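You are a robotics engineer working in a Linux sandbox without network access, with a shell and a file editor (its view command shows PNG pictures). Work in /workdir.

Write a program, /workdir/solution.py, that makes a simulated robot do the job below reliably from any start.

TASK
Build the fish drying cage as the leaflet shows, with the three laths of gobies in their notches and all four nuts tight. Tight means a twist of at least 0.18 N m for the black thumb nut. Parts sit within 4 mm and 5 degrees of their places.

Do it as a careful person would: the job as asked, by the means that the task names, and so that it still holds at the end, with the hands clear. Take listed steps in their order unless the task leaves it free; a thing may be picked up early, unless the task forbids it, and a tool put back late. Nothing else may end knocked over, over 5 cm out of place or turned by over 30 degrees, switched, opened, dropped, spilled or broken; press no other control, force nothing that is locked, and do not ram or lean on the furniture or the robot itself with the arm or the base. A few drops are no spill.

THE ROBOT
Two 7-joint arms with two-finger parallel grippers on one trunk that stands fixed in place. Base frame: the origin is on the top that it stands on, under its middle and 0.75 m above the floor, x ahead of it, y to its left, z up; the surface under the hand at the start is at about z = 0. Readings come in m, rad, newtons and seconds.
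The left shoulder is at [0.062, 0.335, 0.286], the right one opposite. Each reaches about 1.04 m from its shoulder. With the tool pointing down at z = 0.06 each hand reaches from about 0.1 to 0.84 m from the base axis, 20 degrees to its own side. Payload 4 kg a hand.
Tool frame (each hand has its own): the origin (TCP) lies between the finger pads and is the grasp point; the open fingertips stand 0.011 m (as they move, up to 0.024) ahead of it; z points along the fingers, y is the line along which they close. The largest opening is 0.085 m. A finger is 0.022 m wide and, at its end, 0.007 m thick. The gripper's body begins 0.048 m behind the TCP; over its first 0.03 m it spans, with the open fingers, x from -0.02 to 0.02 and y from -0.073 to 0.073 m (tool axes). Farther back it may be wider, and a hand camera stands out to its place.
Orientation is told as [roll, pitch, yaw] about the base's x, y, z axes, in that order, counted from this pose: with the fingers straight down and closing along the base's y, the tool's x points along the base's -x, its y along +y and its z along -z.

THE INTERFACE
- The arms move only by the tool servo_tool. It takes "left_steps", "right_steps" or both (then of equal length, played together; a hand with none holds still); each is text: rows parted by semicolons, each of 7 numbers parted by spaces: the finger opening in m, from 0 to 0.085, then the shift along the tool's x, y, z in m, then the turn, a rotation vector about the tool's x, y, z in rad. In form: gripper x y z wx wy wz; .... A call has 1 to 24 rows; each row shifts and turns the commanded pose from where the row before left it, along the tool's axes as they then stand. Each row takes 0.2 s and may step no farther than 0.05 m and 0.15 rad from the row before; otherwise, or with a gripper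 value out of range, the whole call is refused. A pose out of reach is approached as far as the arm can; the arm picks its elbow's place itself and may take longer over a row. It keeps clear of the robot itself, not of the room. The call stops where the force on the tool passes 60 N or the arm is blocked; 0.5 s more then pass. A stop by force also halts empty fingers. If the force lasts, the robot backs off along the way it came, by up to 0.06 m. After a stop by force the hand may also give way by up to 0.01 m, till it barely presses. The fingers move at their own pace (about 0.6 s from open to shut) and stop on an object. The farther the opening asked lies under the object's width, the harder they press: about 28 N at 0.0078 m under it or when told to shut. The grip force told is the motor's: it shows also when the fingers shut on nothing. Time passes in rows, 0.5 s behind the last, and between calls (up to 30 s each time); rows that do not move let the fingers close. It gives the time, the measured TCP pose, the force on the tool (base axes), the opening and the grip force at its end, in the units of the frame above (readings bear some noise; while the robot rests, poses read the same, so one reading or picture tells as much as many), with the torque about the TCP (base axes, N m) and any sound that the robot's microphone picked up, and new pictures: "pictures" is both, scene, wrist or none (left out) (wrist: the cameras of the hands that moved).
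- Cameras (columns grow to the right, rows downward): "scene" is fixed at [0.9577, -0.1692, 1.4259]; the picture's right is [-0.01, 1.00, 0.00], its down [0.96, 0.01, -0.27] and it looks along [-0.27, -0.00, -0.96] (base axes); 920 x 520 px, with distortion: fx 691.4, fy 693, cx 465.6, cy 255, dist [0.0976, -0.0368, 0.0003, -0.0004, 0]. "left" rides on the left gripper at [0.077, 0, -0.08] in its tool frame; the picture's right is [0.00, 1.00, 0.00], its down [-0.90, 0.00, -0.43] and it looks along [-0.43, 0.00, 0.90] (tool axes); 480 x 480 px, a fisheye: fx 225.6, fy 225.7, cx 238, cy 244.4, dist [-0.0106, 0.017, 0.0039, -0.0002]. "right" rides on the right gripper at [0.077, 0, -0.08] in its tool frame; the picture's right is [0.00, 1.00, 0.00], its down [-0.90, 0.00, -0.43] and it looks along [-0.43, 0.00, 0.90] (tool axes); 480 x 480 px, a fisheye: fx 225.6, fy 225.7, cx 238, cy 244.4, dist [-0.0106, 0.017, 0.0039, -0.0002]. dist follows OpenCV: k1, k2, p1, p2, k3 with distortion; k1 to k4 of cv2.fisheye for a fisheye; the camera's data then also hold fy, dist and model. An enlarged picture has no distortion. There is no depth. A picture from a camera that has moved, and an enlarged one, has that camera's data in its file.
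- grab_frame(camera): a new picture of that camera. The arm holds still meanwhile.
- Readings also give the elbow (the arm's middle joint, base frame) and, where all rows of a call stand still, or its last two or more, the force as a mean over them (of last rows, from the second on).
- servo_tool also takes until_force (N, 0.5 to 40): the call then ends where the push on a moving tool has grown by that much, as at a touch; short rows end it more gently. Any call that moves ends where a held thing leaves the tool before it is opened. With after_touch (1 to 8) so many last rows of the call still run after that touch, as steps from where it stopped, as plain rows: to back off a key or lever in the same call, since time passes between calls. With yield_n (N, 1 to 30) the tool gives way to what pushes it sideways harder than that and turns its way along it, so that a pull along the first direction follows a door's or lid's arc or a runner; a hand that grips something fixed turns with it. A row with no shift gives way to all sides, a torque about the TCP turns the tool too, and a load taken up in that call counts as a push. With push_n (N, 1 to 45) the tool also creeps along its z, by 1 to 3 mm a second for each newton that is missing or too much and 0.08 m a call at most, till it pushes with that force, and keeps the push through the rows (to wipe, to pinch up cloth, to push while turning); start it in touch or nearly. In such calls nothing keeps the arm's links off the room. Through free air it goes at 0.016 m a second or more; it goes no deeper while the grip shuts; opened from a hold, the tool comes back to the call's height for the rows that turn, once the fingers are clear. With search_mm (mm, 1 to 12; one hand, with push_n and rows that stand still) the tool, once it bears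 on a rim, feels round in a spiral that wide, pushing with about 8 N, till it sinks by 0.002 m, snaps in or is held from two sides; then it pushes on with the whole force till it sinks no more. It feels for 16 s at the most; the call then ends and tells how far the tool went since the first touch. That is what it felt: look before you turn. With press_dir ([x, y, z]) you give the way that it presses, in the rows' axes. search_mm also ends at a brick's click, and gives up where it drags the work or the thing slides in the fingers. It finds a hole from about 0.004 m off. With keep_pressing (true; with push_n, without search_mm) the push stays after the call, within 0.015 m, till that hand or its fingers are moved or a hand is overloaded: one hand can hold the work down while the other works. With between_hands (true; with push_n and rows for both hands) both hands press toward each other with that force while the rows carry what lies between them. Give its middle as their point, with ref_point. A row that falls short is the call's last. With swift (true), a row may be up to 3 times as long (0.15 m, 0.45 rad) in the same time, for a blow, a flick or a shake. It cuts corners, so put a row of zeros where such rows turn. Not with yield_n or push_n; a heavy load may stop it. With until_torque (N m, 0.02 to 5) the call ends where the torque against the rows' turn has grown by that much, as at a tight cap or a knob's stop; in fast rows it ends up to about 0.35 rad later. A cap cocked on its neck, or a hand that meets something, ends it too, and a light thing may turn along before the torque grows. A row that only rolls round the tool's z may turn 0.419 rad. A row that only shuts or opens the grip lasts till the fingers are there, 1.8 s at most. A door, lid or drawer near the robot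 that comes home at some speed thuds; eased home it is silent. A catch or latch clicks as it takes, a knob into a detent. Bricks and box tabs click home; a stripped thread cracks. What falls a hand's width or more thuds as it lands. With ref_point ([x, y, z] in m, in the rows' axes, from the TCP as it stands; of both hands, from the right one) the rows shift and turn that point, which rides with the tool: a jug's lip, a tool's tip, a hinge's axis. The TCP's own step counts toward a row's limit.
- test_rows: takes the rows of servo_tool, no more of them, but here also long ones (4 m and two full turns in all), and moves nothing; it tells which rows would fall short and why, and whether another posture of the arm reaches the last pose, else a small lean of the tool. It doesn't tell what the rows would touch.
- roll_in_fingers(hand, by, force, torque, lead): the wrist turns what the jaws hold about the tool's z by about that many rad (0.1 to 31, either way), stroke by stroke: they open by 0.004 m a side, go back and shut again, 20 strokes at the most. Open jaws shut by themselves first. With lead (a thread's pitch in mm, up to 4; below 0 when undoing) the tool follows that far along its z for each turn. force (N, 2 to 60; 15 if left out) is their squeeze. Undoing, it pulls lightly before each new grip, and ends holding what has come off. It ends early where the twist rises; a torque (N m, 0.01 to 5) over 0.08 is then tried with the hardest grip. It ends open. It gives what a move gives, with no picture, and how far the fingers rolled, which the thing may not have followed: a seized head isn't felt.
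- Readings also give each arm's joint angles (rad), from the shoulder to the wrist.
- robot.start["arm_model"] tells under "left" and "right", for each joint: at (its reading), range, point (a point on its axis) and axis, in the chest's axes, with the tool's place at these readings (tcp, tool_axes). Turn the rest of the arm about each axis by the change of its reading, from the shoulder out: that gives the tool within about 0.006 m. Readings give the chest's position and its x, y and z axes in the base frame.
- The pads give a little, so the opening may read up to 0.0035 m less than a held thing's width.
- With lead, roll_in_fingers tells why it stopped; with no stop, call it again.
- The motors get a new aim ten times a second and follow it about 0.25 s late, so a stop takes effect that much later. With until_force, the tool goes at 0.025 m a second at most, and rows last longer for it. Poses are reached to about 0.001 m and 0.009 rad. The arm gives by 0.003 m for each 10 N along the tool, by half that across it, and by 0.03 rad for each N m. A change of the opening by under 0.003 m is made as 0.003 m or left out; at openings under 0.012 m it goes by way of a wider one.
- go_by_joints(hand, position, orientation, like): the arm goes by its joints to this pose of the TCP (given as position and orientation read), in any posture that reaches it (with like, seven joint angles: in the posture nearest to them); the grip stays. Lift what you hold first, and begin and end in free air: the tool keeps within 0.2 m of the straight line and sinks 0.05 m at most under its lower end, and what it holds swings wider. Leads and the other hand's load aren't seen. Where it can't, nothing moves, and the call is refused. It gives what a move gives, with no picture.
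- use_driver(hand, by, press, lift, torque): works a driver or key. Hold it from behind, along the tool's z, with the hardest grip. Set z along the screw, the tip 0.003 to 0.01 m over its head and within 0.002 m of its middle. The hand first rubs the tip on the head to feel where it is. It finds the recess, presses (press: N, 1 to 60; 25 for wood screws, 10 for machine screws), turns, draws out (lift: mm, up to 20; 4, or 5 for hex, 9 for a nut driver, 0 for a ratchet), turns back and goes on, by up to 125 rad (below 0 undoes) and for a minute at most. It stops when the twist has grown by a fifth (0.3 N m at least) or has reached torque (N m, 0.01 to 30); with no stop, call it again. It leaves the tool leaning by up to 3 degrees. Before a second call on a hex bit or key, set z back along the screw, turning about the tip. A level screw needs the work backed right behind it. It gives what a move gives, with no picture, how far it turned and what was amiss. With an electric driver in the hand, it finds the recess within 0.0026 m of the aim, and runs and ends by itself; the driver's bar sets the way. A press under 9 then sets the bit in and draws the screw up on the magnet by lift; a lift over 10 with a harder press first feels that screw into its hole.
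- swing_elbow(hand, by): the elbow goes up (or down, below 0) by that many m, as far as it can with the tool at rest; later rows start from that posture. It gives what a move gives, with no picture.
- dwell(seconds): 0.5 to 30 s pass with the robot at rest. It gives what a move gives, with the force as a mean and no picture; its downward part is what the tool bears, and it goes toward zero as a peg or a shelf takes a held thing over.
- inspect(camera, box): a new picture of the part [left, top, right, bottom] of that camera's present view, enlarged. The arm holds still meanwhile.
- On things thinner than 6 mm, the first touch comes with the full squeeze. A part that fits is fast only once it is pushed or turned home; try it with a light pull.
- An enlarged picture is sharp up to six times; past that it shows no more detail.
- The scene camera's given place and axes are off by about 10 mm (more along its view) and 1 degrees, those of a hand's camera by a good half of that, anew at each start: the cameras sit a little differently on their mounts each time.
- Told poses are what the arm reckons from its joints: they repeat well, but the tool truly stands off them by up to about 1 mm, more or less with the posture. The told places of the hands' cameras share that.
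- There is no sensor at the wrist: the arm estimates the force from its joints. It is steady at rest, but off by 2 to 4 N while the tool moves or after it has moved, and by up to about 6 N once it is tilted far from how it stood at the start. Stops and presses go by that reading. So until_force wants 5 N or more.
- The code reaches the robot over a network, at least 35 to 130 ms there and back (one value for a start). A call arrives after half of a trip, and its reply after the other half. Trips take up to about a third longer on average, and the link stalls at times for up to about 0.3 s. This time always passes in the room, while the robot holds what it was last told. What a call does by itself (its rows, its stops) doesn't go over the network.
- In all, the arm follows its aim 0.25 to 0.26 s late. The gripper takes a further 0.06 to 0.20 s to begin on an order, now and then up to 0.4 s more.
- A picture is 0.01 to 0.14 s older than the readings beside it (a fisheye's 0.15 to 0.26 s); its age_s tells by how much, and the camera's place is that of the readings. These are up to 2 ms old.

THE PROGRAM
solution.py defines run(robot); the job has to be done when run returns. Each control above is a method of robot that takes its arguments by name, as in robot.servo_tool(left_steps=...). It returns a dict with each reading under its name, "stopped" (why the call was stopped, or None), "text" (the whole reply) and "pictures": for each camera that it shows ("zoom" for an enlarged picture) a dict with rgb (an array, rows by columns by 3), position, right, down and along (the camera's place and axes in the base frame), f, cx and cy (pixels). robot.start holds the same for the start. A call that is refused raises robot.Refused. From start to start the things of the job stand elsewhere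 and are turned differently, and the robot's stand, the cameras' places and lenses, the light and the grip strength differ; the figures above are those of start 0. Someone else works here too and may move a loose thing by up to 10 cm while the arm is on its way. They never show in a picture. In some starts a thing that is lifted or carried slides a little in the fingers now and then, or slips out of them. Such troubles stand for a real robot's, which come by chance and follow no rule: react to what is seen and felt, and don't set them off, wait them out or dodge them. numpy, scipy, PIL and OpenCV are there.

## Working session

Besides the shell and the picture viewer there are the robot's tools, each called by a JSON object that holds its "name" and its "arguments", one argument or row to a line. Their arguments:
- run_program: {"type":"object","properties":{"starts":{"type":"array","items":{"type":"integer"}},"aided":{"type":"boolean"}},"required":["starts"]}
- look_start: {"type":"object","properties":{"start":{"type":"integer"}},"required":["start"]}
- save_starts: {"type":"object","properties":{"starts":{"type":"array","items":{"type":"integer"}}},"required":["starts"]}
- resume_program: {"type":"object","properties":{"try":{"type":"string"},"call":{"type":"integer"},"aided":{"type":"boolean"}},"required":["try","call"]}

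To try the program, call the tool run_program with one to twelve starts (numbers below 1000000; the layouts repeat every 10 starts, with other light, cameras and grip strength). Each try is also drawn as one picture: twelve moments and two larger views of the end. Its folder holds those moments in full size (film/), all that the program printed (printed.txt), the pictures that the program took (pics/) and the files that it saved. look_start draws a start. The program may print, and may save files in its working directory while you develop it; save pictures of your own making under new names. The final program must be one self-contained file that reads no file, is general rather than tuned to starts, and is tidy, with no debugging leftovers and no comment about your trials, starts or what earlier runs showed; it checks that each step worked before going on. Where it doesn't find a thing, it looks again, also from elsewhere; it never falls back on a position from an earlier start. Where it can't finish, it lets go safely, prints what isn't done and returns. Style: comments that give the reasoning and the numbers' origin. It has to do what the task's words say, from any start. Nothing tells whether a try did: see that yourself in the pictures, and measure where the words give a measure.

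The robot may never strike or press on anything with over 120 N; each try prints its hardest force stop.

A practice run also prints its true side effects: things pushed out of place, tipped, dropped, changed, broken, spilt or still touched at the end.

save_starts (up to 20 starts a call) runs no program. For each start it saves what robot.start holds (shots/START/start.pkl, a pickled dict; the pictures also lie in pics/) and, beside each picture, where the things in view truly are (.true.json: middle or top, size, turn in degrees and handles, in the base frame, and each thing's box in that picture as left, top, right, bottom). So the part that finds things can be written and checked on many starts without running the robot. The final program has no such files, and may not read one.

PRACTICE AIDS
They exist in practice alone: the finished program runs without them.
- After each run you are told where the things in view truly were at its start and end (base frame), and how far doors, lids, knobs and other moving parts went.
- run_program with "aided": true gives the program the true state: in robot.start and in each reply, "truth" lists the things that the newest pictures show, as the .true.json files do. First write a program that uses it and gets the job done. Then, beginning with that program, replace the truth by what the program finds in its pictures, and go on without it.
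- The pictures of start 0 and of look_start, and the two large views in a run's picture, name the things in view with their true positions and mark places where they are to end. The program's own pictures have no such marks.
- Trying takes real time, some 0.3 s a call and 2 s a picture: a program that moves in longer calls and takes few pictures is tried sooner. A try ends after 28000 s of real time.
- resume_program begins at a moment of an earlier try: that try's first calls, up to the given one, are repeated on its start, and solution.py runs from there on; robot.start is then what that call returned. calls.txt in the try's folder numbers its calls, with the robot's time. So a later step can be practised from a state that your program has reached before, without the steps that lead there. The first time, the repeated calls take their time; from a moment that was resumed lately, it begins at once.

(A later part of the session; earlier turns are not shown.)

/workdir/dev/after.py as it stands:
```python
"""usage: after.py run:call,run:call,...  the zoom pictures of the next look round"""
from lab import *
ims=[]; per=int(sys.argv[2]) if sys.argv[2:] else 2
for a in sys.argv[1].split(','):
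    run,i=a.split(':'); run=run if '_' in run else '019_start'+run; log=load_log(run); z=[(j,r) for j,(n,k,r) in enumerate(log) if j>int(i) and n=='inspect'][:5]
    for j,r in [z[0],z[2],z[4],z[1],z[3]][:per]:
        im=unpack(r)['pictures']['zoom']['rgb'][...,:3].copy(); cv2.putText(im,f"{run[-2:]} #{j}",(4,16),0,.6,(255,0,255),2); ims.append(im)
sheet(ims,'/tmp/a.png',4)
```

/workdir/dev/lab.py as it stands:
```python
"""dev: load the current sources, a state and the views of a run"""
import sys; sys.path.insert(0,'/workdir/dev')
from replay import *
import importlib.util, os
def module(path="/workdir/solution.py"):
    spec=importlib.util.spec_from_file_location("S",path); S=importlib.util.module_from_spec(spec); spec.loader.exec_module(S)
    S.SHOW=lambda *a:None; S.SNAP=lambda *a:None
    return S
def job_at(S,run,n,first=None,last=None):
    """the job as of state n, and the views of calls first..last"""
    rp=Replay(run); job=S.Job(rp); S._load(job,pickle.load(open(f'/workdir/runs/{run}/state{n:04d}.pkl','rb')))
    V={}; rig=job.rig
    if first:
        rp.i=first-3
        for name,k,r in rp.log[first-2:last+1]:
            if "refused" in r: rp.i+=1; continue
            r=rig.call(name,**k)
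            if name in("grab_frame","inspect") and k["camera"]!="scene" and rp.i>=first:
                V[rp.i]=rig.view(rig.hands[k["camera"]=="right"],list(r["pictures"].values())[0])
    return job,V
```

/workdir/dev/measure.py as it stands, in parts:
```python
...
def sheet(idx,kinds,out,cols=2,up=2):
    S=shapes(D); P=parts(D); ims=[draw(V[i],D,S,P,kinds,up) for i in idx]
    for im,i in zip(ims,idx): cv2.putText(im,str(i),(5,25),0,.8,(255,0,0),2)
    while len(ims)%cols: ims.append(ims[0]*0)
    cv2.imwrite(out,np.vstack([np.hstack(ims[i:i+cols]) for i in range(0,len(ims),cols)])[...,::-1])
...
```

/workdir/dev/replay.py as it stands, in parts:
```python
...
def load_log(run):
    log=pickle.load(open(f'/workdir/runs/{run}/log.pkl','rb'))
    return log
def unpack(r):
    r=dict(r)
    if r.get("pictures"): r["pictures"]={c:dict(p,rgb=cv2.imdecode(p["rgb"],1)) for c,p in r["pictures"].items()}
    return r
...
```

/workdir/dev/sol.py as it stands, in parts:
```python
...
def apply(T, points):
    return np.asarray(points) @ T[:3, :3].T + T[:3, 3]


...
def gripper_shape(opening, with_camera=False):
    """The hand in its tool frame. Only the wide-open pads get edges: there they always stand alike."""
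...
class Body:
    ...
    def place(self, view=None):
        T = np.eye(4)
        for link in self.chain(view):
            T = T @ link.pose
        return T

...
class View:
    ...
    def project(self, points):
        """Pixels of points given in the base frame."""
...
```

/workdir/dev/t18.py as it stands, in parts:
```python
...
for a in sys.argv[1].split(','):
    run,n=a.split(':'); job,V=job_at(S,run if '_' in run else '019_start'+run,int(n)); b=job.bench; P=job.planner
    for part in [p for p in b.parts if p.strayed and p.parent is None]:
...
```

```bash
cd /workdir; grep -H "^plan \[\|felt\|DROP\|close " runs/023_start{100,101,102,110,115}/notes.txt | cut -c15-250 | sed 's/notes.txt://; s/array//g; s/  */ /g'; cd dev; python3 - <<'E'
from lab import *
ims=[]
for run,calls in (('023_start104',(364,367,369,370,371,372)),('023_start106',(442,445,449))):
    log=load_log(run)
    for i in range(calls[0]-4,calls[0]+10):
        n,k,r=log[i]; print(run,i,n,r.get('right_position'),r.get('right_opening'),r.get('right_force'),[ (x['centre'],x['tilt']) for x in r.get('truth') or [] if 'panel' in x['name'] and x['tilt']>30])
        if n in('grab_frame',): ims.append(unpack(r)['pictures']['right']['rgb'][...,:3].copy())
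sheet(ims[:6],'/tmp/a.png',3)
E
```

```text
100/DROP #302 short panel row 11 at [ 527.9 -329.3 211.3]
100/#335 close short panel 0.91 (([ 554.1, -331.7, 73.3]), 15)
100/DROP #629 lath row 2 at [675.8 112.7 284.5]
100/#662 close lath 0.88 (([674.5, 115.9, 74.3]), 3)
100/DROP #865 nut row 4 at [ 659.5 -264.1 213.9]
100/#898 close nut 0.87 (([ 671.2, -280.1, 17.3]), 0)
101/DROP #86 post row 3 at [608.3 -80.2 211. ]
101/#119 close post 0.94 (([ 676.5, -116. , 20.5]), 90)
101/plan [('right', ([ 15. , 0. , 67. , 127.3, -0. , -127.3]), 24.0), ('left', ([ 0. , 0. , 127. , 127.3, 127.3, -0. ]), 24.0)]
101/DROP #461 long panel row 2 at [ 496. -265.5 190. ]
101/#497 close long panel 0.89 (([ 503.6, -266.8, 74. ]), 8)
101/DROP #852 nut row 8 at [536.6 -73.9 232.2]
101/#1116 close nut 0.72 (([327.7, 222.5, 41. ]), 86)
101/#1180 close nut 0.71 (([328.3, 225.4, 42.2]), 77)
101/#1212 close nut 0.71 (([327.9, 222.4, 40.1]), 87)
101/#1245 close nut 0.78 (([ 659.9, -779.8, 9. ]), 0)
101/plan [('right', ([ -5.1, 5.1, 27.6, 155.8, -64.5, 31. ]), 28.0), ('left', ([ 0., 0., -9., 0., 0., 45.]), 28.0), ('right', ([ 0. , -0. , 27.5, -166.3, 68.9, 0. ]), 28.0)]
102/DROP #345 long panel row 8 at [439.3 -79.1 210. ]
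102/#381 close long panel 0.91 (([ 454.5, -209.9, 100.9]), 90)
102/plan [('right', ([-98., 0., 66., 0., 90., 0.]), 6.0), ('left', ([ -0., 0., 123., 0., 180., 0.]), 6.0)]
102/DROP #525 lath row 10 at [518. 173.8 306.1]
102/#558 close lath 0.81 (([622.4, 194.6, 15. ]), 84)
102/plan [('left', ([-16.2, 18.5, -19.3, 85.5, -85.5, 57.1]), 12.0), ('right', ([-79. , 0. , 0.5, 69.3, 69.3, 69.3]), 15.0), ('left', ([ 0., -0., 9., -180., 0., 0.]), 8.0)]
102/#619 close lath 0.82 (([622.7, 194.5, 15. ]), 84)
102/plan [('left', ([ 16.2, -18.5, -19.3, -85.5, 85.5, 57.1]), 12.0), ('right', ([-73., 0., 1., 0., 90., 0.]), 8.0), ('left', ([ -0., 0., 9., 0., 180., 0.]), 8.0)]
102/#678 close lath 0.83 (([622.8, 194.7, 15. ]), 85)
102/plan [('left', ([ 16.2, -18.5, -19.3, -85.5, -85.5, -57.1]), 12.0), ('right', ([ -62. , 17. , 0.5, -0. , 127.3, -127.3]), 15.0), ('left', ([ -0., 0., 9., 0., 180., 0.]), 8.0)]
102/SETBACK #741 the fingers did not close on the lath
102/plan [('left', ([ 16.2, -18.5, -19.3, -85.5, -85.5, -57.1]), 12.0), ('right', ([ -62. , 17. , 0.5, -0. , 127.3, -127.3]), 15.0), ('left', ([ -0., 0., 9., 0., 180., 0.]), 8.0)]
102/SETBACK #786 the fingers did not close on the lath
102/plan [('left', ([ 16.2, -18.5, -19.3, -85.5, -85.5, -57.1]), 12.0), ('right', ([ -62. , 17. , 0.5, -0. , 127.3, -127.3]), 15.0), ('left', ([ -0., 0., 9., 0., 180., 0.]), 8.0)]
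110/DROP #395 long panel row 14 at [ 478.2 -336.7 211.5]
110/#428 close long panel 0.88 (([ 479.9, -329.1, 70.3]), 20)
110/plan [('right', ([-85., 0., 138., 0., 180., 0.]), 6.0), ('left', ([ 0., 0., -5., 0., 0., 0.]), 6.0), ('right', ([ -0., 0., 123., 0., 180., 0.]), 6.0)]
110/DROP #631 lath row 9 at [572. -33. 306.4]
110/#667 close lath 0.85 (([ 588.8, -209.1, 29.6]), 112)
110/#717 close lath 0.83 (([ 588.8, -209.1, 29.1]), 112)
110/#769 close lath 0.82 (([ 588.8, -209.1, 29.3]), 112)
110/#819 close lath 0.85 (([ 588.4, -208.9, 29.9]), 112)
110/#871 close lath 0.88 (([ 588.7, -209. , 29.7]), 112)
110/#921 close lath 0.85 (([ 588.8, -209.1, 29. ]), 112)
115/DROP #136 post row 11 at [ 471.6 -232.5 226.8]
115/#172 close post 0.92 (([ 480.8, -224.4, 99.6]), 180)
115/DROP #361 short panel row 5 at [ 619.7 -421.4 211.7]
115/#394 close short panel 0.93 (([ 560.3, -437.1, 41.6]), 92)
115/plan [('right', ([ 50. , -24.7, 66. , -69.3, -69.3, -69.3]), 16.0), ('left', ([-63., 0., 66., 0., 90., 0.]), 6.0), ('right', ([ -0., 0., 125., 0., 180., 0.]), 6.0)]
115/ felt [ 1.5 0.9 3.5 2.5 -1. 4.1] [0.9 1.1 1.1]
115/plan [('right', ([-28., 0., 138., 0., 180., 0.]), 6.0), ('left', ([ 0., 0., -5., 0., 0., 0.]), 6.0), ('right', ([ -0., 0., 123., 0., 180., 0.]), 6.0)]
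115/DROP #744 lath row 10 at [516.4 -25.3 309.8]
115/#778 close lath 0.81 (([546.8, -5.5, 62.8]), 78)
115/plan [('left', ([ 79. , 0. , 0.5, -69.3, -69.3, 69.3]), 15.0), ('right', ([ -0., 0., 9., 0., 180., 0.]), 8.0)]
023_start104 360 inspect None None None [([0.553, -0.165, 0.034], 86)]
023_start104 361 inspect None None None [([0.553, -0.165, 0.034], 86)]
023_start104 362 servo_tool [0.5869, -0.2182, 0.0897] 0.0343 [0.2, 0.0, 1.2] [([0.553, -0.165, 0.034], 86)]
023_start104 363 servo_tool [0.5821, -0.2183, 0.0579] 0.0343 [-0.1, -0.2, 1.4] [([0.553, -0.165, 0.034], 86)]
023_start104 364 grab_frame None None None [([0.553, -0.165, 0.034], 86)]
023_start104 365 servo_tool [0.5819, -0.2181, 0.0542] 0.0347 [-0.4, 0.1, 2.1] [([0.553, -0.165, 0.034], 86)]
023_start104 366 servo_tool [0.5828, -0.217, 0.0575] 0.0 [-1.4, 1.4, 7.4] [([0.55, -0.176, 0.037], 84)]
023_start104 367 servo_tool [0.5828, -0.217, 0.0575] 0.0 [-1.4, 1.5, 7.4] [([0.55, -0.176, 0.037], 83)]
023_start104 368 servo_tool [0.5826, -0.217, 0.0575] 0.0339 [-0.6, -0.1, 0.7] [([0.549, -0.176, 0.035], 86)]
023_start104 369 servo_tool [0.5826, -0.217, 0.0577] 0.0339 [-0.6, 0.0, 0.7] [([0.549, -0.176, 0.035], 86)]
023_start104 370 servo_tool [0.5871, -0.2177, 0.0887] 0.0339 [-0.1, -0.1, -0.6] [([0.549, -0.176, 0.035], 86)]
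023_start104 371 servo_tool [0.5871, -0.2177, 0.0883] 0.0339 [-0.1, -0.2, -0.5] [([0.549, -0.176, 0.035], 86)]
023_start104 372 servo_tool [0.5861, -0.2174, 0.3302] 0.0339 [0.5, 0.0, 0.2] [([0.549, -0.176, 0.035], 86)]
023_start104 373 servo_tool [0.5295, -0.196, 0.2694] 0.0851 [0.6, -0.5, 0.8] [([0.549, -0.176, 0.035], 86)]
023_start106 438 inspect None None None [([0.575, -0.23, 0.04], 89)]
023_start106 439 inspect None None None [([0.575, -0.23, 0.04], 89)]
023_start106 440 servo_tool [0.5734, -0.3152, 0.1002] 0.0335 [0.7, -2.4, -0.5] [([0.575, -0.23, 0.04], 89)]
023_start106 441 servo_tool [0.5738, -0.315, 0.0684] 0.0335 [-1.2, -2.0, 0.2] [([0.575, -0.23, 0.04], 89)]
023_start106 442 grab_frame None None None [([0.575, -0.23, 0.04], 89)]
023_start106 443 servo_tool [0.5736, -0.3154, 0.0643] 0.0335 [-0.8, -1.7, 1.0] [([0.575, -0.23, 0.04], 89)]
023_start106 444 servo_tool [0.5737, -0.3155, 0.0645] 0.0 [-0.8, -1.5, 1.1] [([0.575, -0.236, 0.043], 88)]
023_start106 445 servo_tool [0.5736, -0.3155, 0.0645] 0.0 [-0.9, -1.4, 1.2] [([0.575, -0.236, 0.043], 88)]
023_start106 446 servo_tool [0.5736, -0.3154, 0.0646] 0.0341 [-1.0, -0.9, 0.7] [([0.576, -0.244, 0.04], 88)]
023_start106 447 servo_tool [0.5736, -0.3154, 0.0646] 0.0341 [-1.1, -1.0, 0.6] [([0.576, -0.244, 0.04], 88)]
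023_start106 448 servo_tool [0.5715, -0.3153, 0.0998] 0.0341 [0.5, -1.1, -0.8] [([0.576, -0.244, 0.04], 88)]
023_start106 449 servo_tool [0.5716, -0.3154, 0.0994] 0.0341 [0.5, -1.0, -0.7] [([0.576, -0.244, 0.04], 88)]
023_start106 450 servo_tool [0.5706, -0.3147, 0.33] 0.0341 [0.7, -2.1, 0.8] [([0.576, -0.244, 0.04], 88)]
023_start106 451 servo_tool [0.5461, -0.2593, 0.2699] 0.0853 [-0.5, -2.1, 0.7] [([0.576, -0.244, 0.04], 88)]
```

View /tmp/a.png

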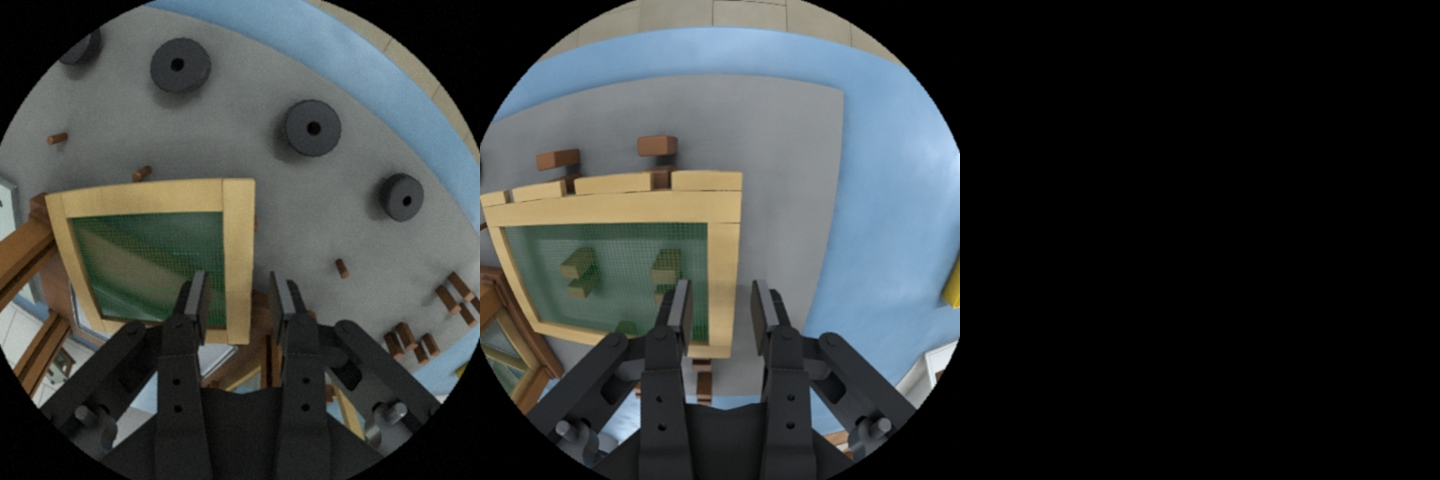

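```bash
cd /workdir; show(){ sed -n "/DROP.*$2/,\$p" runs/023_start$1/notes.txt | grep -v "refit\|miss \|cands\|fits\|roll\|elbow\|^plan\|guess" | sed 's/array//g; s/  */ /g' | cut -c1-200 | head -$3; }; show 102 lath 100
```

```text
DROP #525 lath row 10 at [518. 173.8 306.1]
SETBACK #525 forced drop of the lath
== state 527 t 686.9 recover
#558 close lath 0.81 (([622.4, 194.6, 15. ]), 84)
 base 0.61 [473.7 25. 26.7] 1567
== state 574 t 780.8 fill
#583 pick lath left share 0.90 moved [-0.9 2. -0.5 2.1 -0.5 4. ] [654.1 164.8 21.3]
 call 585 servo_tool STOP stopped in row 7 (left hand): touch | t: 803.3
SETBACK #586 the fingers met something on the way to the lath
== state 588 t 807.1 recover
#619 close lath 0.82 (([622.7, 194.5, 15. ]), 84)
 base 0.61 [473.7 25. 26.7] 1567
== state 635 t 899.9 fill
#641 pick lath left share 0.84 moved [-0.5 -0.5 0.1 -2.2 0.5 1.4] [655.5 164.7 19.9]
 call 643 servo_tool STOP stopped in row 7 (left hand): touch | t: 918.8
SETBACK #644 the fingers met something on the way to the lath
== state 646 t 922.5 recover
#678 close lath 0.83 (([622.8, 194.7, 15. ]), 85)
 base 0.60 [473.7 25. 26.7] 1566
== state 694 t 1019.8 fill
#703 pick lath left share 0.91 moved [ 0.6 -2.1 -0.5 -3.7 -1.5 1.4] [653.8 164. 21.2]
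 there 0.19 222
 opening 12.4 30.7 [-0.5 2.1 0.6]
#715 held share 0.94 [0.1 0. 0.2 0. 5.6 0. ] -> [ 0.7 0.5 0.1 3.3 5.7 -14.4]
#726 meeting share 0.43 [ -1.1 0.2 -6.8 -10.7 115.7 -16.9]
#729 taker share 0.52 [ 2. -1.3 -3.9 -22.8 86.5 -35.2]
 there 0.55 42
 opening 17.2 30.7 [ 0.9 0.5 -3.2]
SETBACK #741 the fingers did not close on the lath
== state 743 t 1097.2 recover
 base 0.62 [473.7 25.1 26.7] 1566
== state 759 t 1118.4 fill
#771 meeting share 0.38 [ 2.7 -2.3 -2. -33.8 91.5 -45.8]
#774 taker share 0.59 [ 2.3 -2.1 -1.8 -31.8 102.3 -52.4]
 there 0.36 42
 opening 0.0 22.4 [ 1.8 -0.1 -2.9]
SETBACK #786 the fingers did not close on the lath
== state 788 t 1178.9 recover
 base 0.63 [473.7 25.1 26.7] 1566
== state 804 t 1200.3 fill
#816 meeting share 0.44 [ -2.1 -1.6 1.1 -9.8 264.8 -49.9]
#819 taker share 0.59 [ -2.3 -0.2 0.5 22.8 283.4 -57.4]
 there 0.18 42
 opening 16.4 30.1 [ 4. 0.7 -1.7]
#826 held share 0.70 [-0.4 0. 0.1 0. 2.2 0. ] -> [ 1.6 0.7 0.1 -1.1 2.1 0.6]
#842 meeting share 0.71 [ -5.9 0.6 7.9 7.2 154.2 -6.1]
#845 taker share 0.98 [ -5.8 -1.9 6.7 10.1 228.8 -3.8]
 there 0.91 82
 opening 8.0 30.7 [-1.6 -0.7 -1.2]
#852 held share 0.94 [-0.1 0. -0.1 0. -1.2 0. ] -> [-0.1 0.2 -0.1 0. -1.1 -0.8]
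#862 far share 0.99 [ 0.7 0.2 0.5 0.3 -1.3 -0.2] [-0.2 1.4 -0.4]
 base 0.58 [472.5 26.1 26.7] 1560
 base 0.60 [472.2 25.7 26.7] 1569
#869 peck False [-0.4 0.2 -7.9 -2.2 1.5 -4. ] [0.4 0.2 1.6]
 call 870 servo_tool STOP stopped in row 5 (left hand): touch | t: 1307.0
 home True [-0.6 0.5 5.6 -0.2 -7.5 -4. ] [-0.6 0.5 0. ]
== state 873 t 1309.8 inspect
 base 0.60 [472.2 25. 27. ] 1570
#880 placed lath share 0.96 [ 0.6 -0.6 4. 8.4 -66.1 -6.2]
SETBACK #880 the lath does not sit
== state 882 t 1318.1 recover
 base 0.61 [472.5 25. 27. ] 1567
== state 898 t 1339.0 fill
#905 pick lath left share 0.95 moved [-0.3 0. -0. 2.2 2.5 1. ] [472.1 80.5 154.9]
 there 0.96 97
 opening 8.0 31.0 [-0.7 1.3 2.3]
#912 held share 1.00 [ 0.6 0. 1. 0. -5.4 0. ] -> [ 0.2 -0.1 1. 0.1 -5.4 0.8]
#916 far share 0.99 [ 0.8 -0. 0.2 -0.1 -5.2 0.6] [-1.8 0.6 -0.3]
 base 0.59 [472.2 25.7 27. ] 1561
 base 0.63 [472. 25.5 27. ] 1570
#925 peck False [-1. -0.3 -6.9 0.2 -2.4 1.1] [-0.4 1.7 3. ]
 call 926 servo_tool STOP stopped in row 4 (left hand): touch | t: 1379.0
 home True [-1.3 0. 7.2 0.2 -9.4 -1.1] [0.5 2.4 1.1]
== state 929 t 1381.6 inspect
 base 0.61 [471.9 25.4 27.4] 1571
#936 placed lath share 0.96 [ -0.7 -0.2 3. 10.7 -44.4 2.6]
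SETBACK #936 the lath does not sit
== state 938 t 1390.0 recover
 base 0.50 [473.3 25.5 27.4] 1563
 base 0.50 [473.2 25.5 27.4] 1562
 base 0.46 [601.3 24.9 27.4] 1569
 base 0.25 [475.6 -32.2 27.4] 1615
SETBACK #954 the base is not to be seen
== state 956 t 1429.0 recover
 base 0.50 [473.2 25.5 27.4] 1563
 base 0.50 [473.2 25.5 27.4] 1563
 base 0.45 [601.3 24.9 27.4] 1569
 base 0.25 [475.7 -35.9 27.4] 1586
SETBACK #972 the base is not to be seen
== state 974 t 1472.7 recover
 base 0.50 [473.3 25.5 27.4] 1562
 base 0.50 [473.3 25.5 27.4] 1563
 base 0.46 [601.3 24.9 27.4] 1569
 base 0.24 [491.5 -26.1 27.4] 1562
SETBACK #990 the base is not to be seen
== state 992 t 1518.4 recover
 base 0.51 [473.1 25.5 27.4] 1564
 base 0.51 [473. 25.5 27.4] 1563
 base 0.46 [601.3 24.9 27.4] 1569
 base 0.25 [475.5 -32.4 27.4] 1608
```

```bash
cd /workdir; show(){ sed -n "/DROP.*$2/,\$p" runs/023_start$1/notes.txt | grep -v "refit\|miss \|cands\|fits\|roll\|elbow\|guess\|base 0" | sed 's/array//g; s/  */ /g' | cut -c1-260 | head -$3; }; show 105 post 40; echo; show 109 post 22; echo; show 110 lath 16
```

```text
DROP #105 post row 10 at [536.4 -77.5 231.4]
SETBACK #105 forced drop of the post
== state 107 t 152.3 recover
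#138 close post 0.92 (([523.8, -26.5, 24.3]), 90)
== state 154 t 249.1 fill
plan 
#162 pick post right share 0.98 moved [-1.2 -0.5 0.7 -2. 2. 0.1] [ 608. -140.9 8.3]
 there 0.91 160
 opening 23.9 26.5 [ 1.8 -1.5 1.3]
#172 held share 0.95 [-0.8 0. 1.1 0. -3.7 0. ] -> [-0.2 0.1 1.1 -2.8 -3.5 0.2]
#177 far share 0.99 [-0.3 0.1 1.2 -3.4 -3.8 1.2] [ 1.6 -0.6 0.5]
#187 peck False [ 0.8 0.3 -7.7 -0.2 0.6 5.9] [-0.3 -1.4 2.1]
 call 194 servo_tool STOP stopped in row 15 (right hand): touch | t: 297.1
 home True [ 0.4 -0.3 -0.3 -0.2 0.6 5.9] [ 1.6 -2.1 1.7]
== state 197 t 299.9 inspect
#205 placed post share 0.90 [ 0.4 -0.3 0.7 -1.7 -3.1 2.1]
== state 205 t 304.8 fill
plan 
#213 pick post right share 0.98 moved [ 0.7 1.1 0.4 5.8 -2.9 0.3] [607.1 -70.5 8.2]
 there 0.76 100
 opening 23.9 27.3 [ 0.1 -1. 0.6]
#221 held share 1.00 [-1.4 0. 0.3 0. -2.3 0. ] -> [-0.9 0. 0.4 0.3 -3.1 -1. ]
#226 far share 0.96 [-0.9 0.1 0.5 0.1 -3.5 -1.6] [ 1. -1.1 0.2]
#232 peck False [-0.6 -0.6 -8.4 -0.4 -2.3 -3.6] [ 2.8 -3. 1.9]
 home False [-0.6 -0.3 0.2 -0.4 -2.3 -3.6] [ 1.1 -1.4 7.6]
== state 242 t 346.2 inspect
#250 placed post share 0.97 [-0.2 0.1 0.3 0.4 1.1 -0.7]
== state 250 t 351.2 fill
#250 drag ('right', ([515.1, -17.7, 64.8]), ([ 0.5, -0.5, -0.8]), ([555.1, -17.7, 64.8]))
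 call 252 servo_tool STOP stopped in row 21 (right hand): touch | t: 363.9
 felt [ 2.9 -0.2 0. 2.9 -1.7 2.8] [-0.4 -0.2 4.5]
 dragged [ 5.6 -3.8 4.1 2.9 -0. 3.9] [ 0.1 -0.1 6.2]
SETBACK #254 no hand can bring a post to its place
== state 256 t 371.4 recover
SETBACK #257 a pose is out of reach
== state 259 t 376.4 recover
SETBACK #260 a pose is out of reach
== state 262 t 379.7 recover
SETBACK #263 a pose is out of reach
== state 265 t 383.2 recover

DROP #138 post row 15 at [ 407.8 -273.9 231.8]
SETBACK #138 forced drop of the post
== state 140 t 191.6 recover
 review long panel 0.54 -> 0.72
 review long panel 0.46 -> 0.58
 review short panel 0.39 -> 0.78
#173 close post 0.92 (([ 504.7, -352.2, 20.7]), 90)
== state 189 t 299.7 fill
plan 
#198 pick post right share 0.99 moved [ 1.2 0.8 0. 4.9 -4.1 4.5] [607.7 -70.4 8.1]
 there 0.80 112
 opening 24.1 32.1 [-0.6 0.3 1.4]
#208 held share 1.00 [-0.9 0. -0.4 0. -3.7 0. ] -> [-0.6 0.1 -0.3 -0.1 -4. 1.1]
#213 far share 1.00 [-0.7 0.2 -0.2 -0.2 -4.7 1.1] [-0.1 -0.2 -0.5]
#223 peck False [-0. 0.2 -8.4 -3.4 4.3 1.7] [-0.9 -0.2 -0.4]
 call 230 servo_tool STOP stopped in row 15 (right hand): touch | t: 347.3
 home True [-0.6 0. 0.3 -1.4 2.3 -0.3] [-1. -0.9 0.6]
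== state 233 t 350.3 inspect
#241 placed post share 0.97 [-0. 0.1 0.3 1.4 -0.3 -0.1]
== state 241 t 355.3 fill
#241 drag None
SETBACK #241 no hand can bring a post to its place

DROP #631 lath row 9 at [572. -33. 306.4]
SETBACK #631 forced drop of the lath
== state 633 t 831.6 recover
#667 close lath 0.85 (([ 588.8, -209.1, 29.6]), 112)
 there 0.84 1731
 there 0.84 1710
== state 683 t 933.6 fill
#683 drag None
SETBACK #683 no hand can bring a lath to its place
== state 685 t 944.0 recover
#717 close lath 0.83 (([ 588.8, -209.1, 29.1]), 112)
 there 0.84 1733
 there 0.83 1717
== state 733 t 1043.7 fill
#733 drag None
SETBACK #733 no hand can bring a lath to its place
```

```bash
cd /workdir/dev; sed -i 's/019_start/023_start/' after.py t18.py; python3 after.py 109:150,110:640,105:115,102:938 2; python3 t18.py 109:241,110:683,105:250 | cut -c1-1200; ls ../runs/023_start102/*meet* ../runs/023_start102/*take* ../runs/023_start102/*placed* | tr '\n' ' '
```

```text
../runs/023_start102/v0068_placed.jpg ../runs/023_start102/v0118_placed.jpg ../runs/023_start102/v0174_placed.jpg ../runs/023_start102/v0223_placed.jpg ../runs/023_start102/v0279_placed.jpg ../runs/023_start102/v0328_placed.jpg ../runs/023_start102/v0422_meet.jpg ../runs/023_start102/v0425_take.jpg ../runs/023_start102/v0466_placed.jpg ../runs/023_start102/v0507_placed.jpg ../runs/023_start102/v0726_meet.jpg ../runs/023_start102/v0729_take.jpg ../runs/023_start102/v0771_meet.jpg ../runs/023_start102/v0774_take.jpg ../runs/023_start102/v0816_meet.jpg ../runs/023_start102/v0819_take.jpg ../runs/023_start102/v0842_meet.jpg ../runs/023_start102/v0845_take.jpg ../runs/023_start102/v0880_placed.jpg ../runs/023_start102/v0936_placed.jpg Traceback (most recent call last):
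  File "/workdir/dev/t18.py", line 5, in <module>
    run,n=a.split(':'); job,V=job_at(S,run if '_' in run else '023_start'+run,int(n)); b=job.bench; P=job.planner
                              ~~~~~~^^^^^^^^^^^^^^^^^^^^^^^^^^^^^^^^^^^^^^^^^^^^^^^^^
  File "/workdir/dev/lab.py", line 11, in job_at
    rp=Replay(run); job=S.Job(rp); S._load(job,pickle.load(open(f'/workdir/runs/{run}/state{n:04d}.pkl','rb')))
                                   ^^^^^^^
AttributeError: module 'S' has no attribute '_load'
```

View /tmp/a.png

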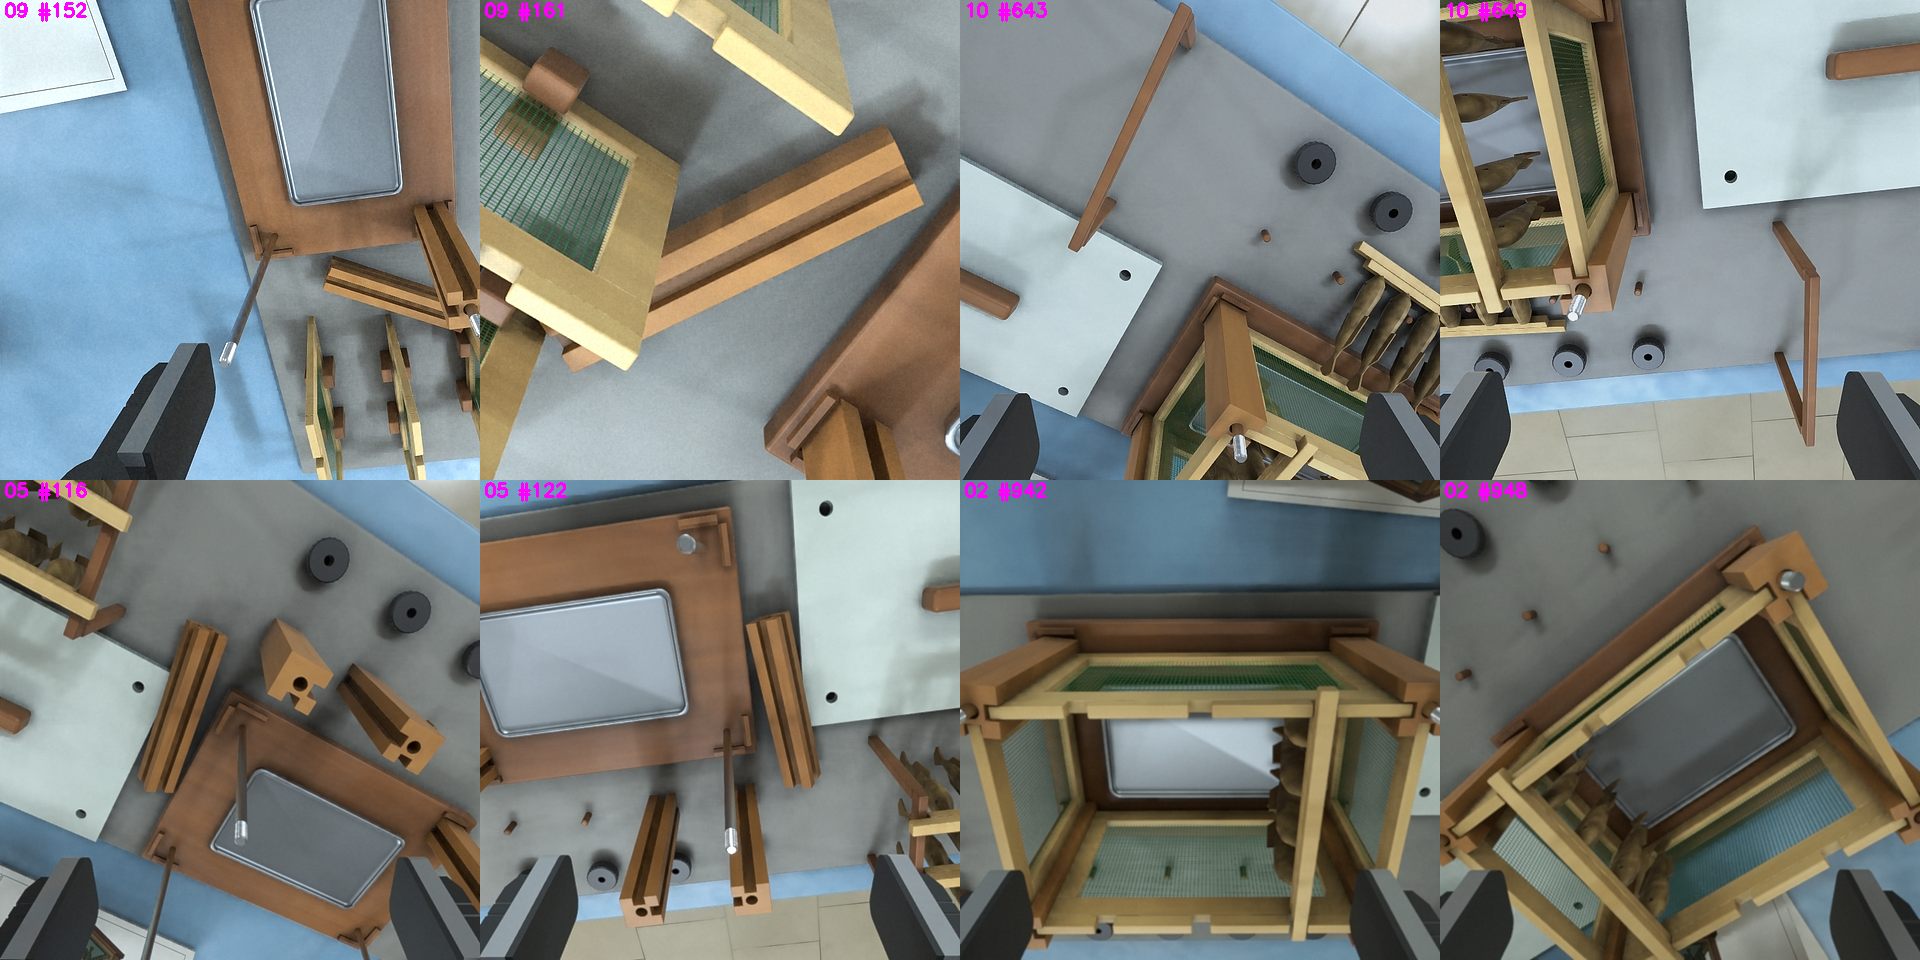

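```bash
cd /workdir/dev; cat ../src/*.py hook.py > sol.py; grep "base 0\|placed\|DROP\|review\|home\|peck" ../runs/023_start102/notes.txt | sed 's/array//g; s/  */ /g' | cut -c1-110 | head -64;  python3 t18.py 109:241,110:683,105:250 | cut -c1-900
```

```text
 base 0.83 [472.2 24.6 26.9] 1575
 base 0.86 [472.2 24.7 26.9] 1574
#48 peck False [-0. -0.2 -7.6 -0.9 -1. -1.8] [1.2 2.3 1. ]
 home True [-0.8 -0.2 2.2 -0.9 1. -1.8] [0.6 0.4 3.4]
 base 0.86 [472.3 25.2 27.7] 1568
#68 placed post share 0.97 [-0. 0.1 0.4 1.2 0.4 -1.7]
 base 0.88 [473.5 25.1 27.7] 1564
 base 0.87 [473.6 24.9 27.7] 1565
#100 peck False [-0.1 -0.2 -8.5 1.5 -2.5 2.9] [-0.5 0.4 0.1]
 home False [ 0.2 0.3 -0. 0.5 -3.5 0.9] [-1.1 1.4 3. ]
 base 0.88 [473.3 24.6 27.9] 1565
#118 placed post share 0.96 [-0.1 -0.2 0.2 -0.6 0.5 4.8]
 base 0.82 [472.6 25.3 27.9] 1572
 base 0.83 [472.5 25.5 27.9] 1571
#148 peck True [ 0.4 -0.2 -0.9 2.4 3.5 4.9] [ 1.5 -0.1 0.7]
 home True [ 0.3 -0.2 157.1 2.4 3.5 4.9] [ 1.5 -0.1 0.7]
 base 0.81 [472.5 25.2 27.9] 1571
#156 peck False [ 0.2 0.4 -7.6 -0.8 1.3 -4. ] [0.5 2.5 1.7]
 home True [ 0.6 0.4 -0.4 -1.8 1.3 -4. ] [-0.3 0.7 1.8]
 base 0.81 [473.6 25.8 27.2] 1565
#174 placed post share 0.93 [ 0.3 0.2 -0.2 1.8 -1.9 -0.9]
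 base 0.86 [473.7 25.8 27.2] 1570
 base 0.86 [473.7 25.8 27.2] 1570
#205 peck False [ 0.2 0.6 -7.1 1. -0.3 -2.9] [-0.5 2.1 1.5]
 home True [ 0. 0.5 0.1 2. -0.3 -4.9] [-2.4 2.4 2.3]
 base 0.87 [473.7 25.5 27.5] 1568
#223 placed post share 0.96 [ 0.1 -0. 0.1 -0.5 -0.9 -8.7]
 base 0.92 [473.8 24.6 27.5] 1564
 base 0.91 [473.7 24.6 27.5] 1564
#261 peck False [ 0. 0.7 -7.6 -1.8 4.9 3.7] [ 0.7 -0.1 -1.4]
 home True [ 0.5 0.5 2.1 -1.9 0.9 3.7] [ 0.1 -0.5 -0.6]
 base 0.87 [473.5 25.1 27.8] 1564
#279 placed short panel share 0.93 [ 1. -0.1 0.4 0.2 -6.9 -2.2]
 base 0.86 [473.8 24.5 27.8] 1571
 base 0.81 [473.8 24.7 27.8] 1572
#310 peck False [-0. 0.3 -8. 3.5 0.7 -0.2] [ 0.7 -0.7 -1.3]
 home True [ 0.1 0.9 2.4 3.5 0.7 -0.2] [ 0.6 -0.8 -0.9]
 base 0.87 [473.3 25.1 27.7] 1570
#328 placed short panel share 0.93 [ 0.5 0.4 0.1 -0.4 -5.7 -3.6]
DROP #345 long panel row 8 at [439.3 -79.1 210. ]
 review long panel 0.30 -> 0.74
 base 0.82 [473.3 25.2 27.7] 1570
 base 0.70 [473.8 26.6 27.7] 1565
 base 0.70 [473.8 26.6 27.7] 1565
#451 peck False [-0. -0.5 -7.9 1.7 -1.8 2. ] [-1.4 0.9 2.6]
 home False [-0.6 -1.4 -0.8 1.7 3.2 3. ] [-1.4 1.1 4.8]
 base 0.68 [474.8 26.6 26.9] 1565
#466 placed long panel share 0.87 [-0. -0.3 0.4 -0.9 2.8 5. ]
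 base 0.78 [474.8 24.8 26.9] 1565
 base 0.74 [474.6 24.8 26.9] 1564
#492 peck False [ 1.4 0.6 -7.8 -1.2 1.1 2. ] [ 0.1 -0.5 -1.8]
 home True [ 1.9 0.9 0.8 -1.2 -1.9 2. ] [-0.3 0.8 -0.7]
 base 0.73 [473.7 25. 26.7] 1568
#507 placed long panel share 0.90 [ 0.2 -0.1 1.4 -5.8 5.2 -0. ]
DROP #525 lath row 10 at [518. 173.8 306.1]
 base 0.61 [473.7 25. 26.7] 1567
 base 0.61 [473.7 25. 26.7] 1567
 base 0.60 [473.7 25. 26.7] 1566
 base 0.62 [473.7 25.1 26.7] 1566
 base 0.63 [473.7 25.1 26.7] 1566
 base 0.58 [472.5 26.1 26.7] 1560
 base 0.60 [472.2 25.7 26.7] 1569
#869 peck False [-0.4 0.2 -7.9 -2.2 1.5 -4. ] [0.4 0.2 1.6]
 home True [-0.6 0.5 5.6 -0.2 -7.5 -4. ] [-0.6 0.5 0. ]
109:241 post 324 {'steep': 256, 'at:long panel+room': 2, 'at:long panel+short panel': 21, 'at:holder+long panel+room+short panel': 1, 'at:holder+room+short panel': 4, 'at:long panel+room+short panel': 8, 'at:long panel': 3, 'at:holder+short panel': 1, 'at:short panel': 1, 'at:base+long panel': 14, 'at:base+long panel+room': 11, 'at:base+long panel+room+short panel': 1, 'at:base+long panel+short panel': 1}
  route [] 0s
110:683 lath 194 {'steep': 154, 'at:holder+nut+room': 16, 'at:base+holder+lath+long panel+post+short panel': 1, 'at:base+holder+long panel+post': 1, 'at:holder': 17, 'at:holder+post': 2, 'at:holder+lath+long panel+post': 1, 'at:holder+long panel': 2}
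  route [] 0s
105:250 post 324 {'steep': 196, 'at:holder+lath+room': 4, 'at:holder+lath+roof+room': 32, 'at:holder+roof+room': 5, 'at:base+post+room': 52, 'at:base+holder+post+room': 2, 'at:holder+nut+room': 2, 'at:holder+room': 4, 'at:roof+room': 17, 'at:lath+roof+room': 2, 'at:base+room': 8}
  route [] 0s
```

```bash
cd /workdir/dev; cat > t20.py <<'E'
# the other hand's model boxes drawn over a hand camera's picture
from lab import *
import itertools
S=module("/workdir/dev/sol.py")
ims=[]
for run,st,a,b in [x.split(':') for x in sys.argv[1].split(',')]:
    job,V=job_at(S,run,int(st),int(a),int(b))
    for i,v in V.items():
        if v.fisheye is None: continue
        other=job.rig.other(v.camera.parent); T=other.place(v); up=2
        im=cv2.resize(v.rgb.astype(np.uint8),None,fx=up,fy=up,interpolation=cv2.INTER_CUBIC)
        for lo,hi in S.gripper_shape(other.opening,True).boxes[-3:]:
            C=np.array(list(itertools.product(*zip(lo,hi))))
            for p,q in itertools.combinations(C,2):
                if (p!=q).sum()==1:
                    u=v.project(S.apply(T,np.linspace(p,q,30))); cv2.polylines(im,[((u+.5)*up).astype(np.int32)],False,(255,0,255),1)
        ims.append(im)
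sheet(ims[:4],'/tmp/a.png',2)
E
grep -n "== state\|meeting\|taker" ../runs/023_start101/notes.txt | sed -n 3,9p | cut -c1-80; grep "== state\|meeting\|taker" ../runs/023_start102/notes.txt | grep -B1 -A1 "#422" | cut -c1-80; python3 t20.py 023_start102:397:416:425
```

```text
57:== state 66 t 109.1 fill
67:== state 88 t 135.4 recover
79:== state 136 t 228.8 fill
88:#162 meeting share 0.91 [ 1.1  0.2  1.  -4.   0.8  0.1]
90:#166    taker share 0.94 [ 1.9  0.7  1.  -5.2 -0.1  2.3]
108:== state 203 t 317.6 inspect
112:== state 211 t 322.3 fill
== state 398 t 504.9 fill
#422 meeting share 0.97 [ 0.1  0.1  0.3 -3.8 12.4 -5.7]
#425    taker share 0.90 [ 0.4  0.3  0.3 -2.6  9.9 -3.4]Traceback (most recent call last):
  File "/workdir/dev/t20.py", line 7, in <module>
    job,V=job_at(S,run,int(st),int(a),int(b))
          ~~~~~~^^^^^^^^^^^^^^^^^^^^^^^^^^^^^
  File "/workdir/dev/lab.py", line 11, in job_at
    rp=Replay(run); job=S.Job(rp); S._load(job,pickle.load(open(f'/workdir/runs/{run}/state{n:04d}.pkl','rb')))
                                                           ~~~~^^^^^^^^^^^^^^^^^^^^^^^^^^^^^^^^^^^^^^^^^^^^^^
FileNotFoundError: [Errno 2] No such file or directory: '/workdir/runs/023_start102/state0397.pkl'
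```

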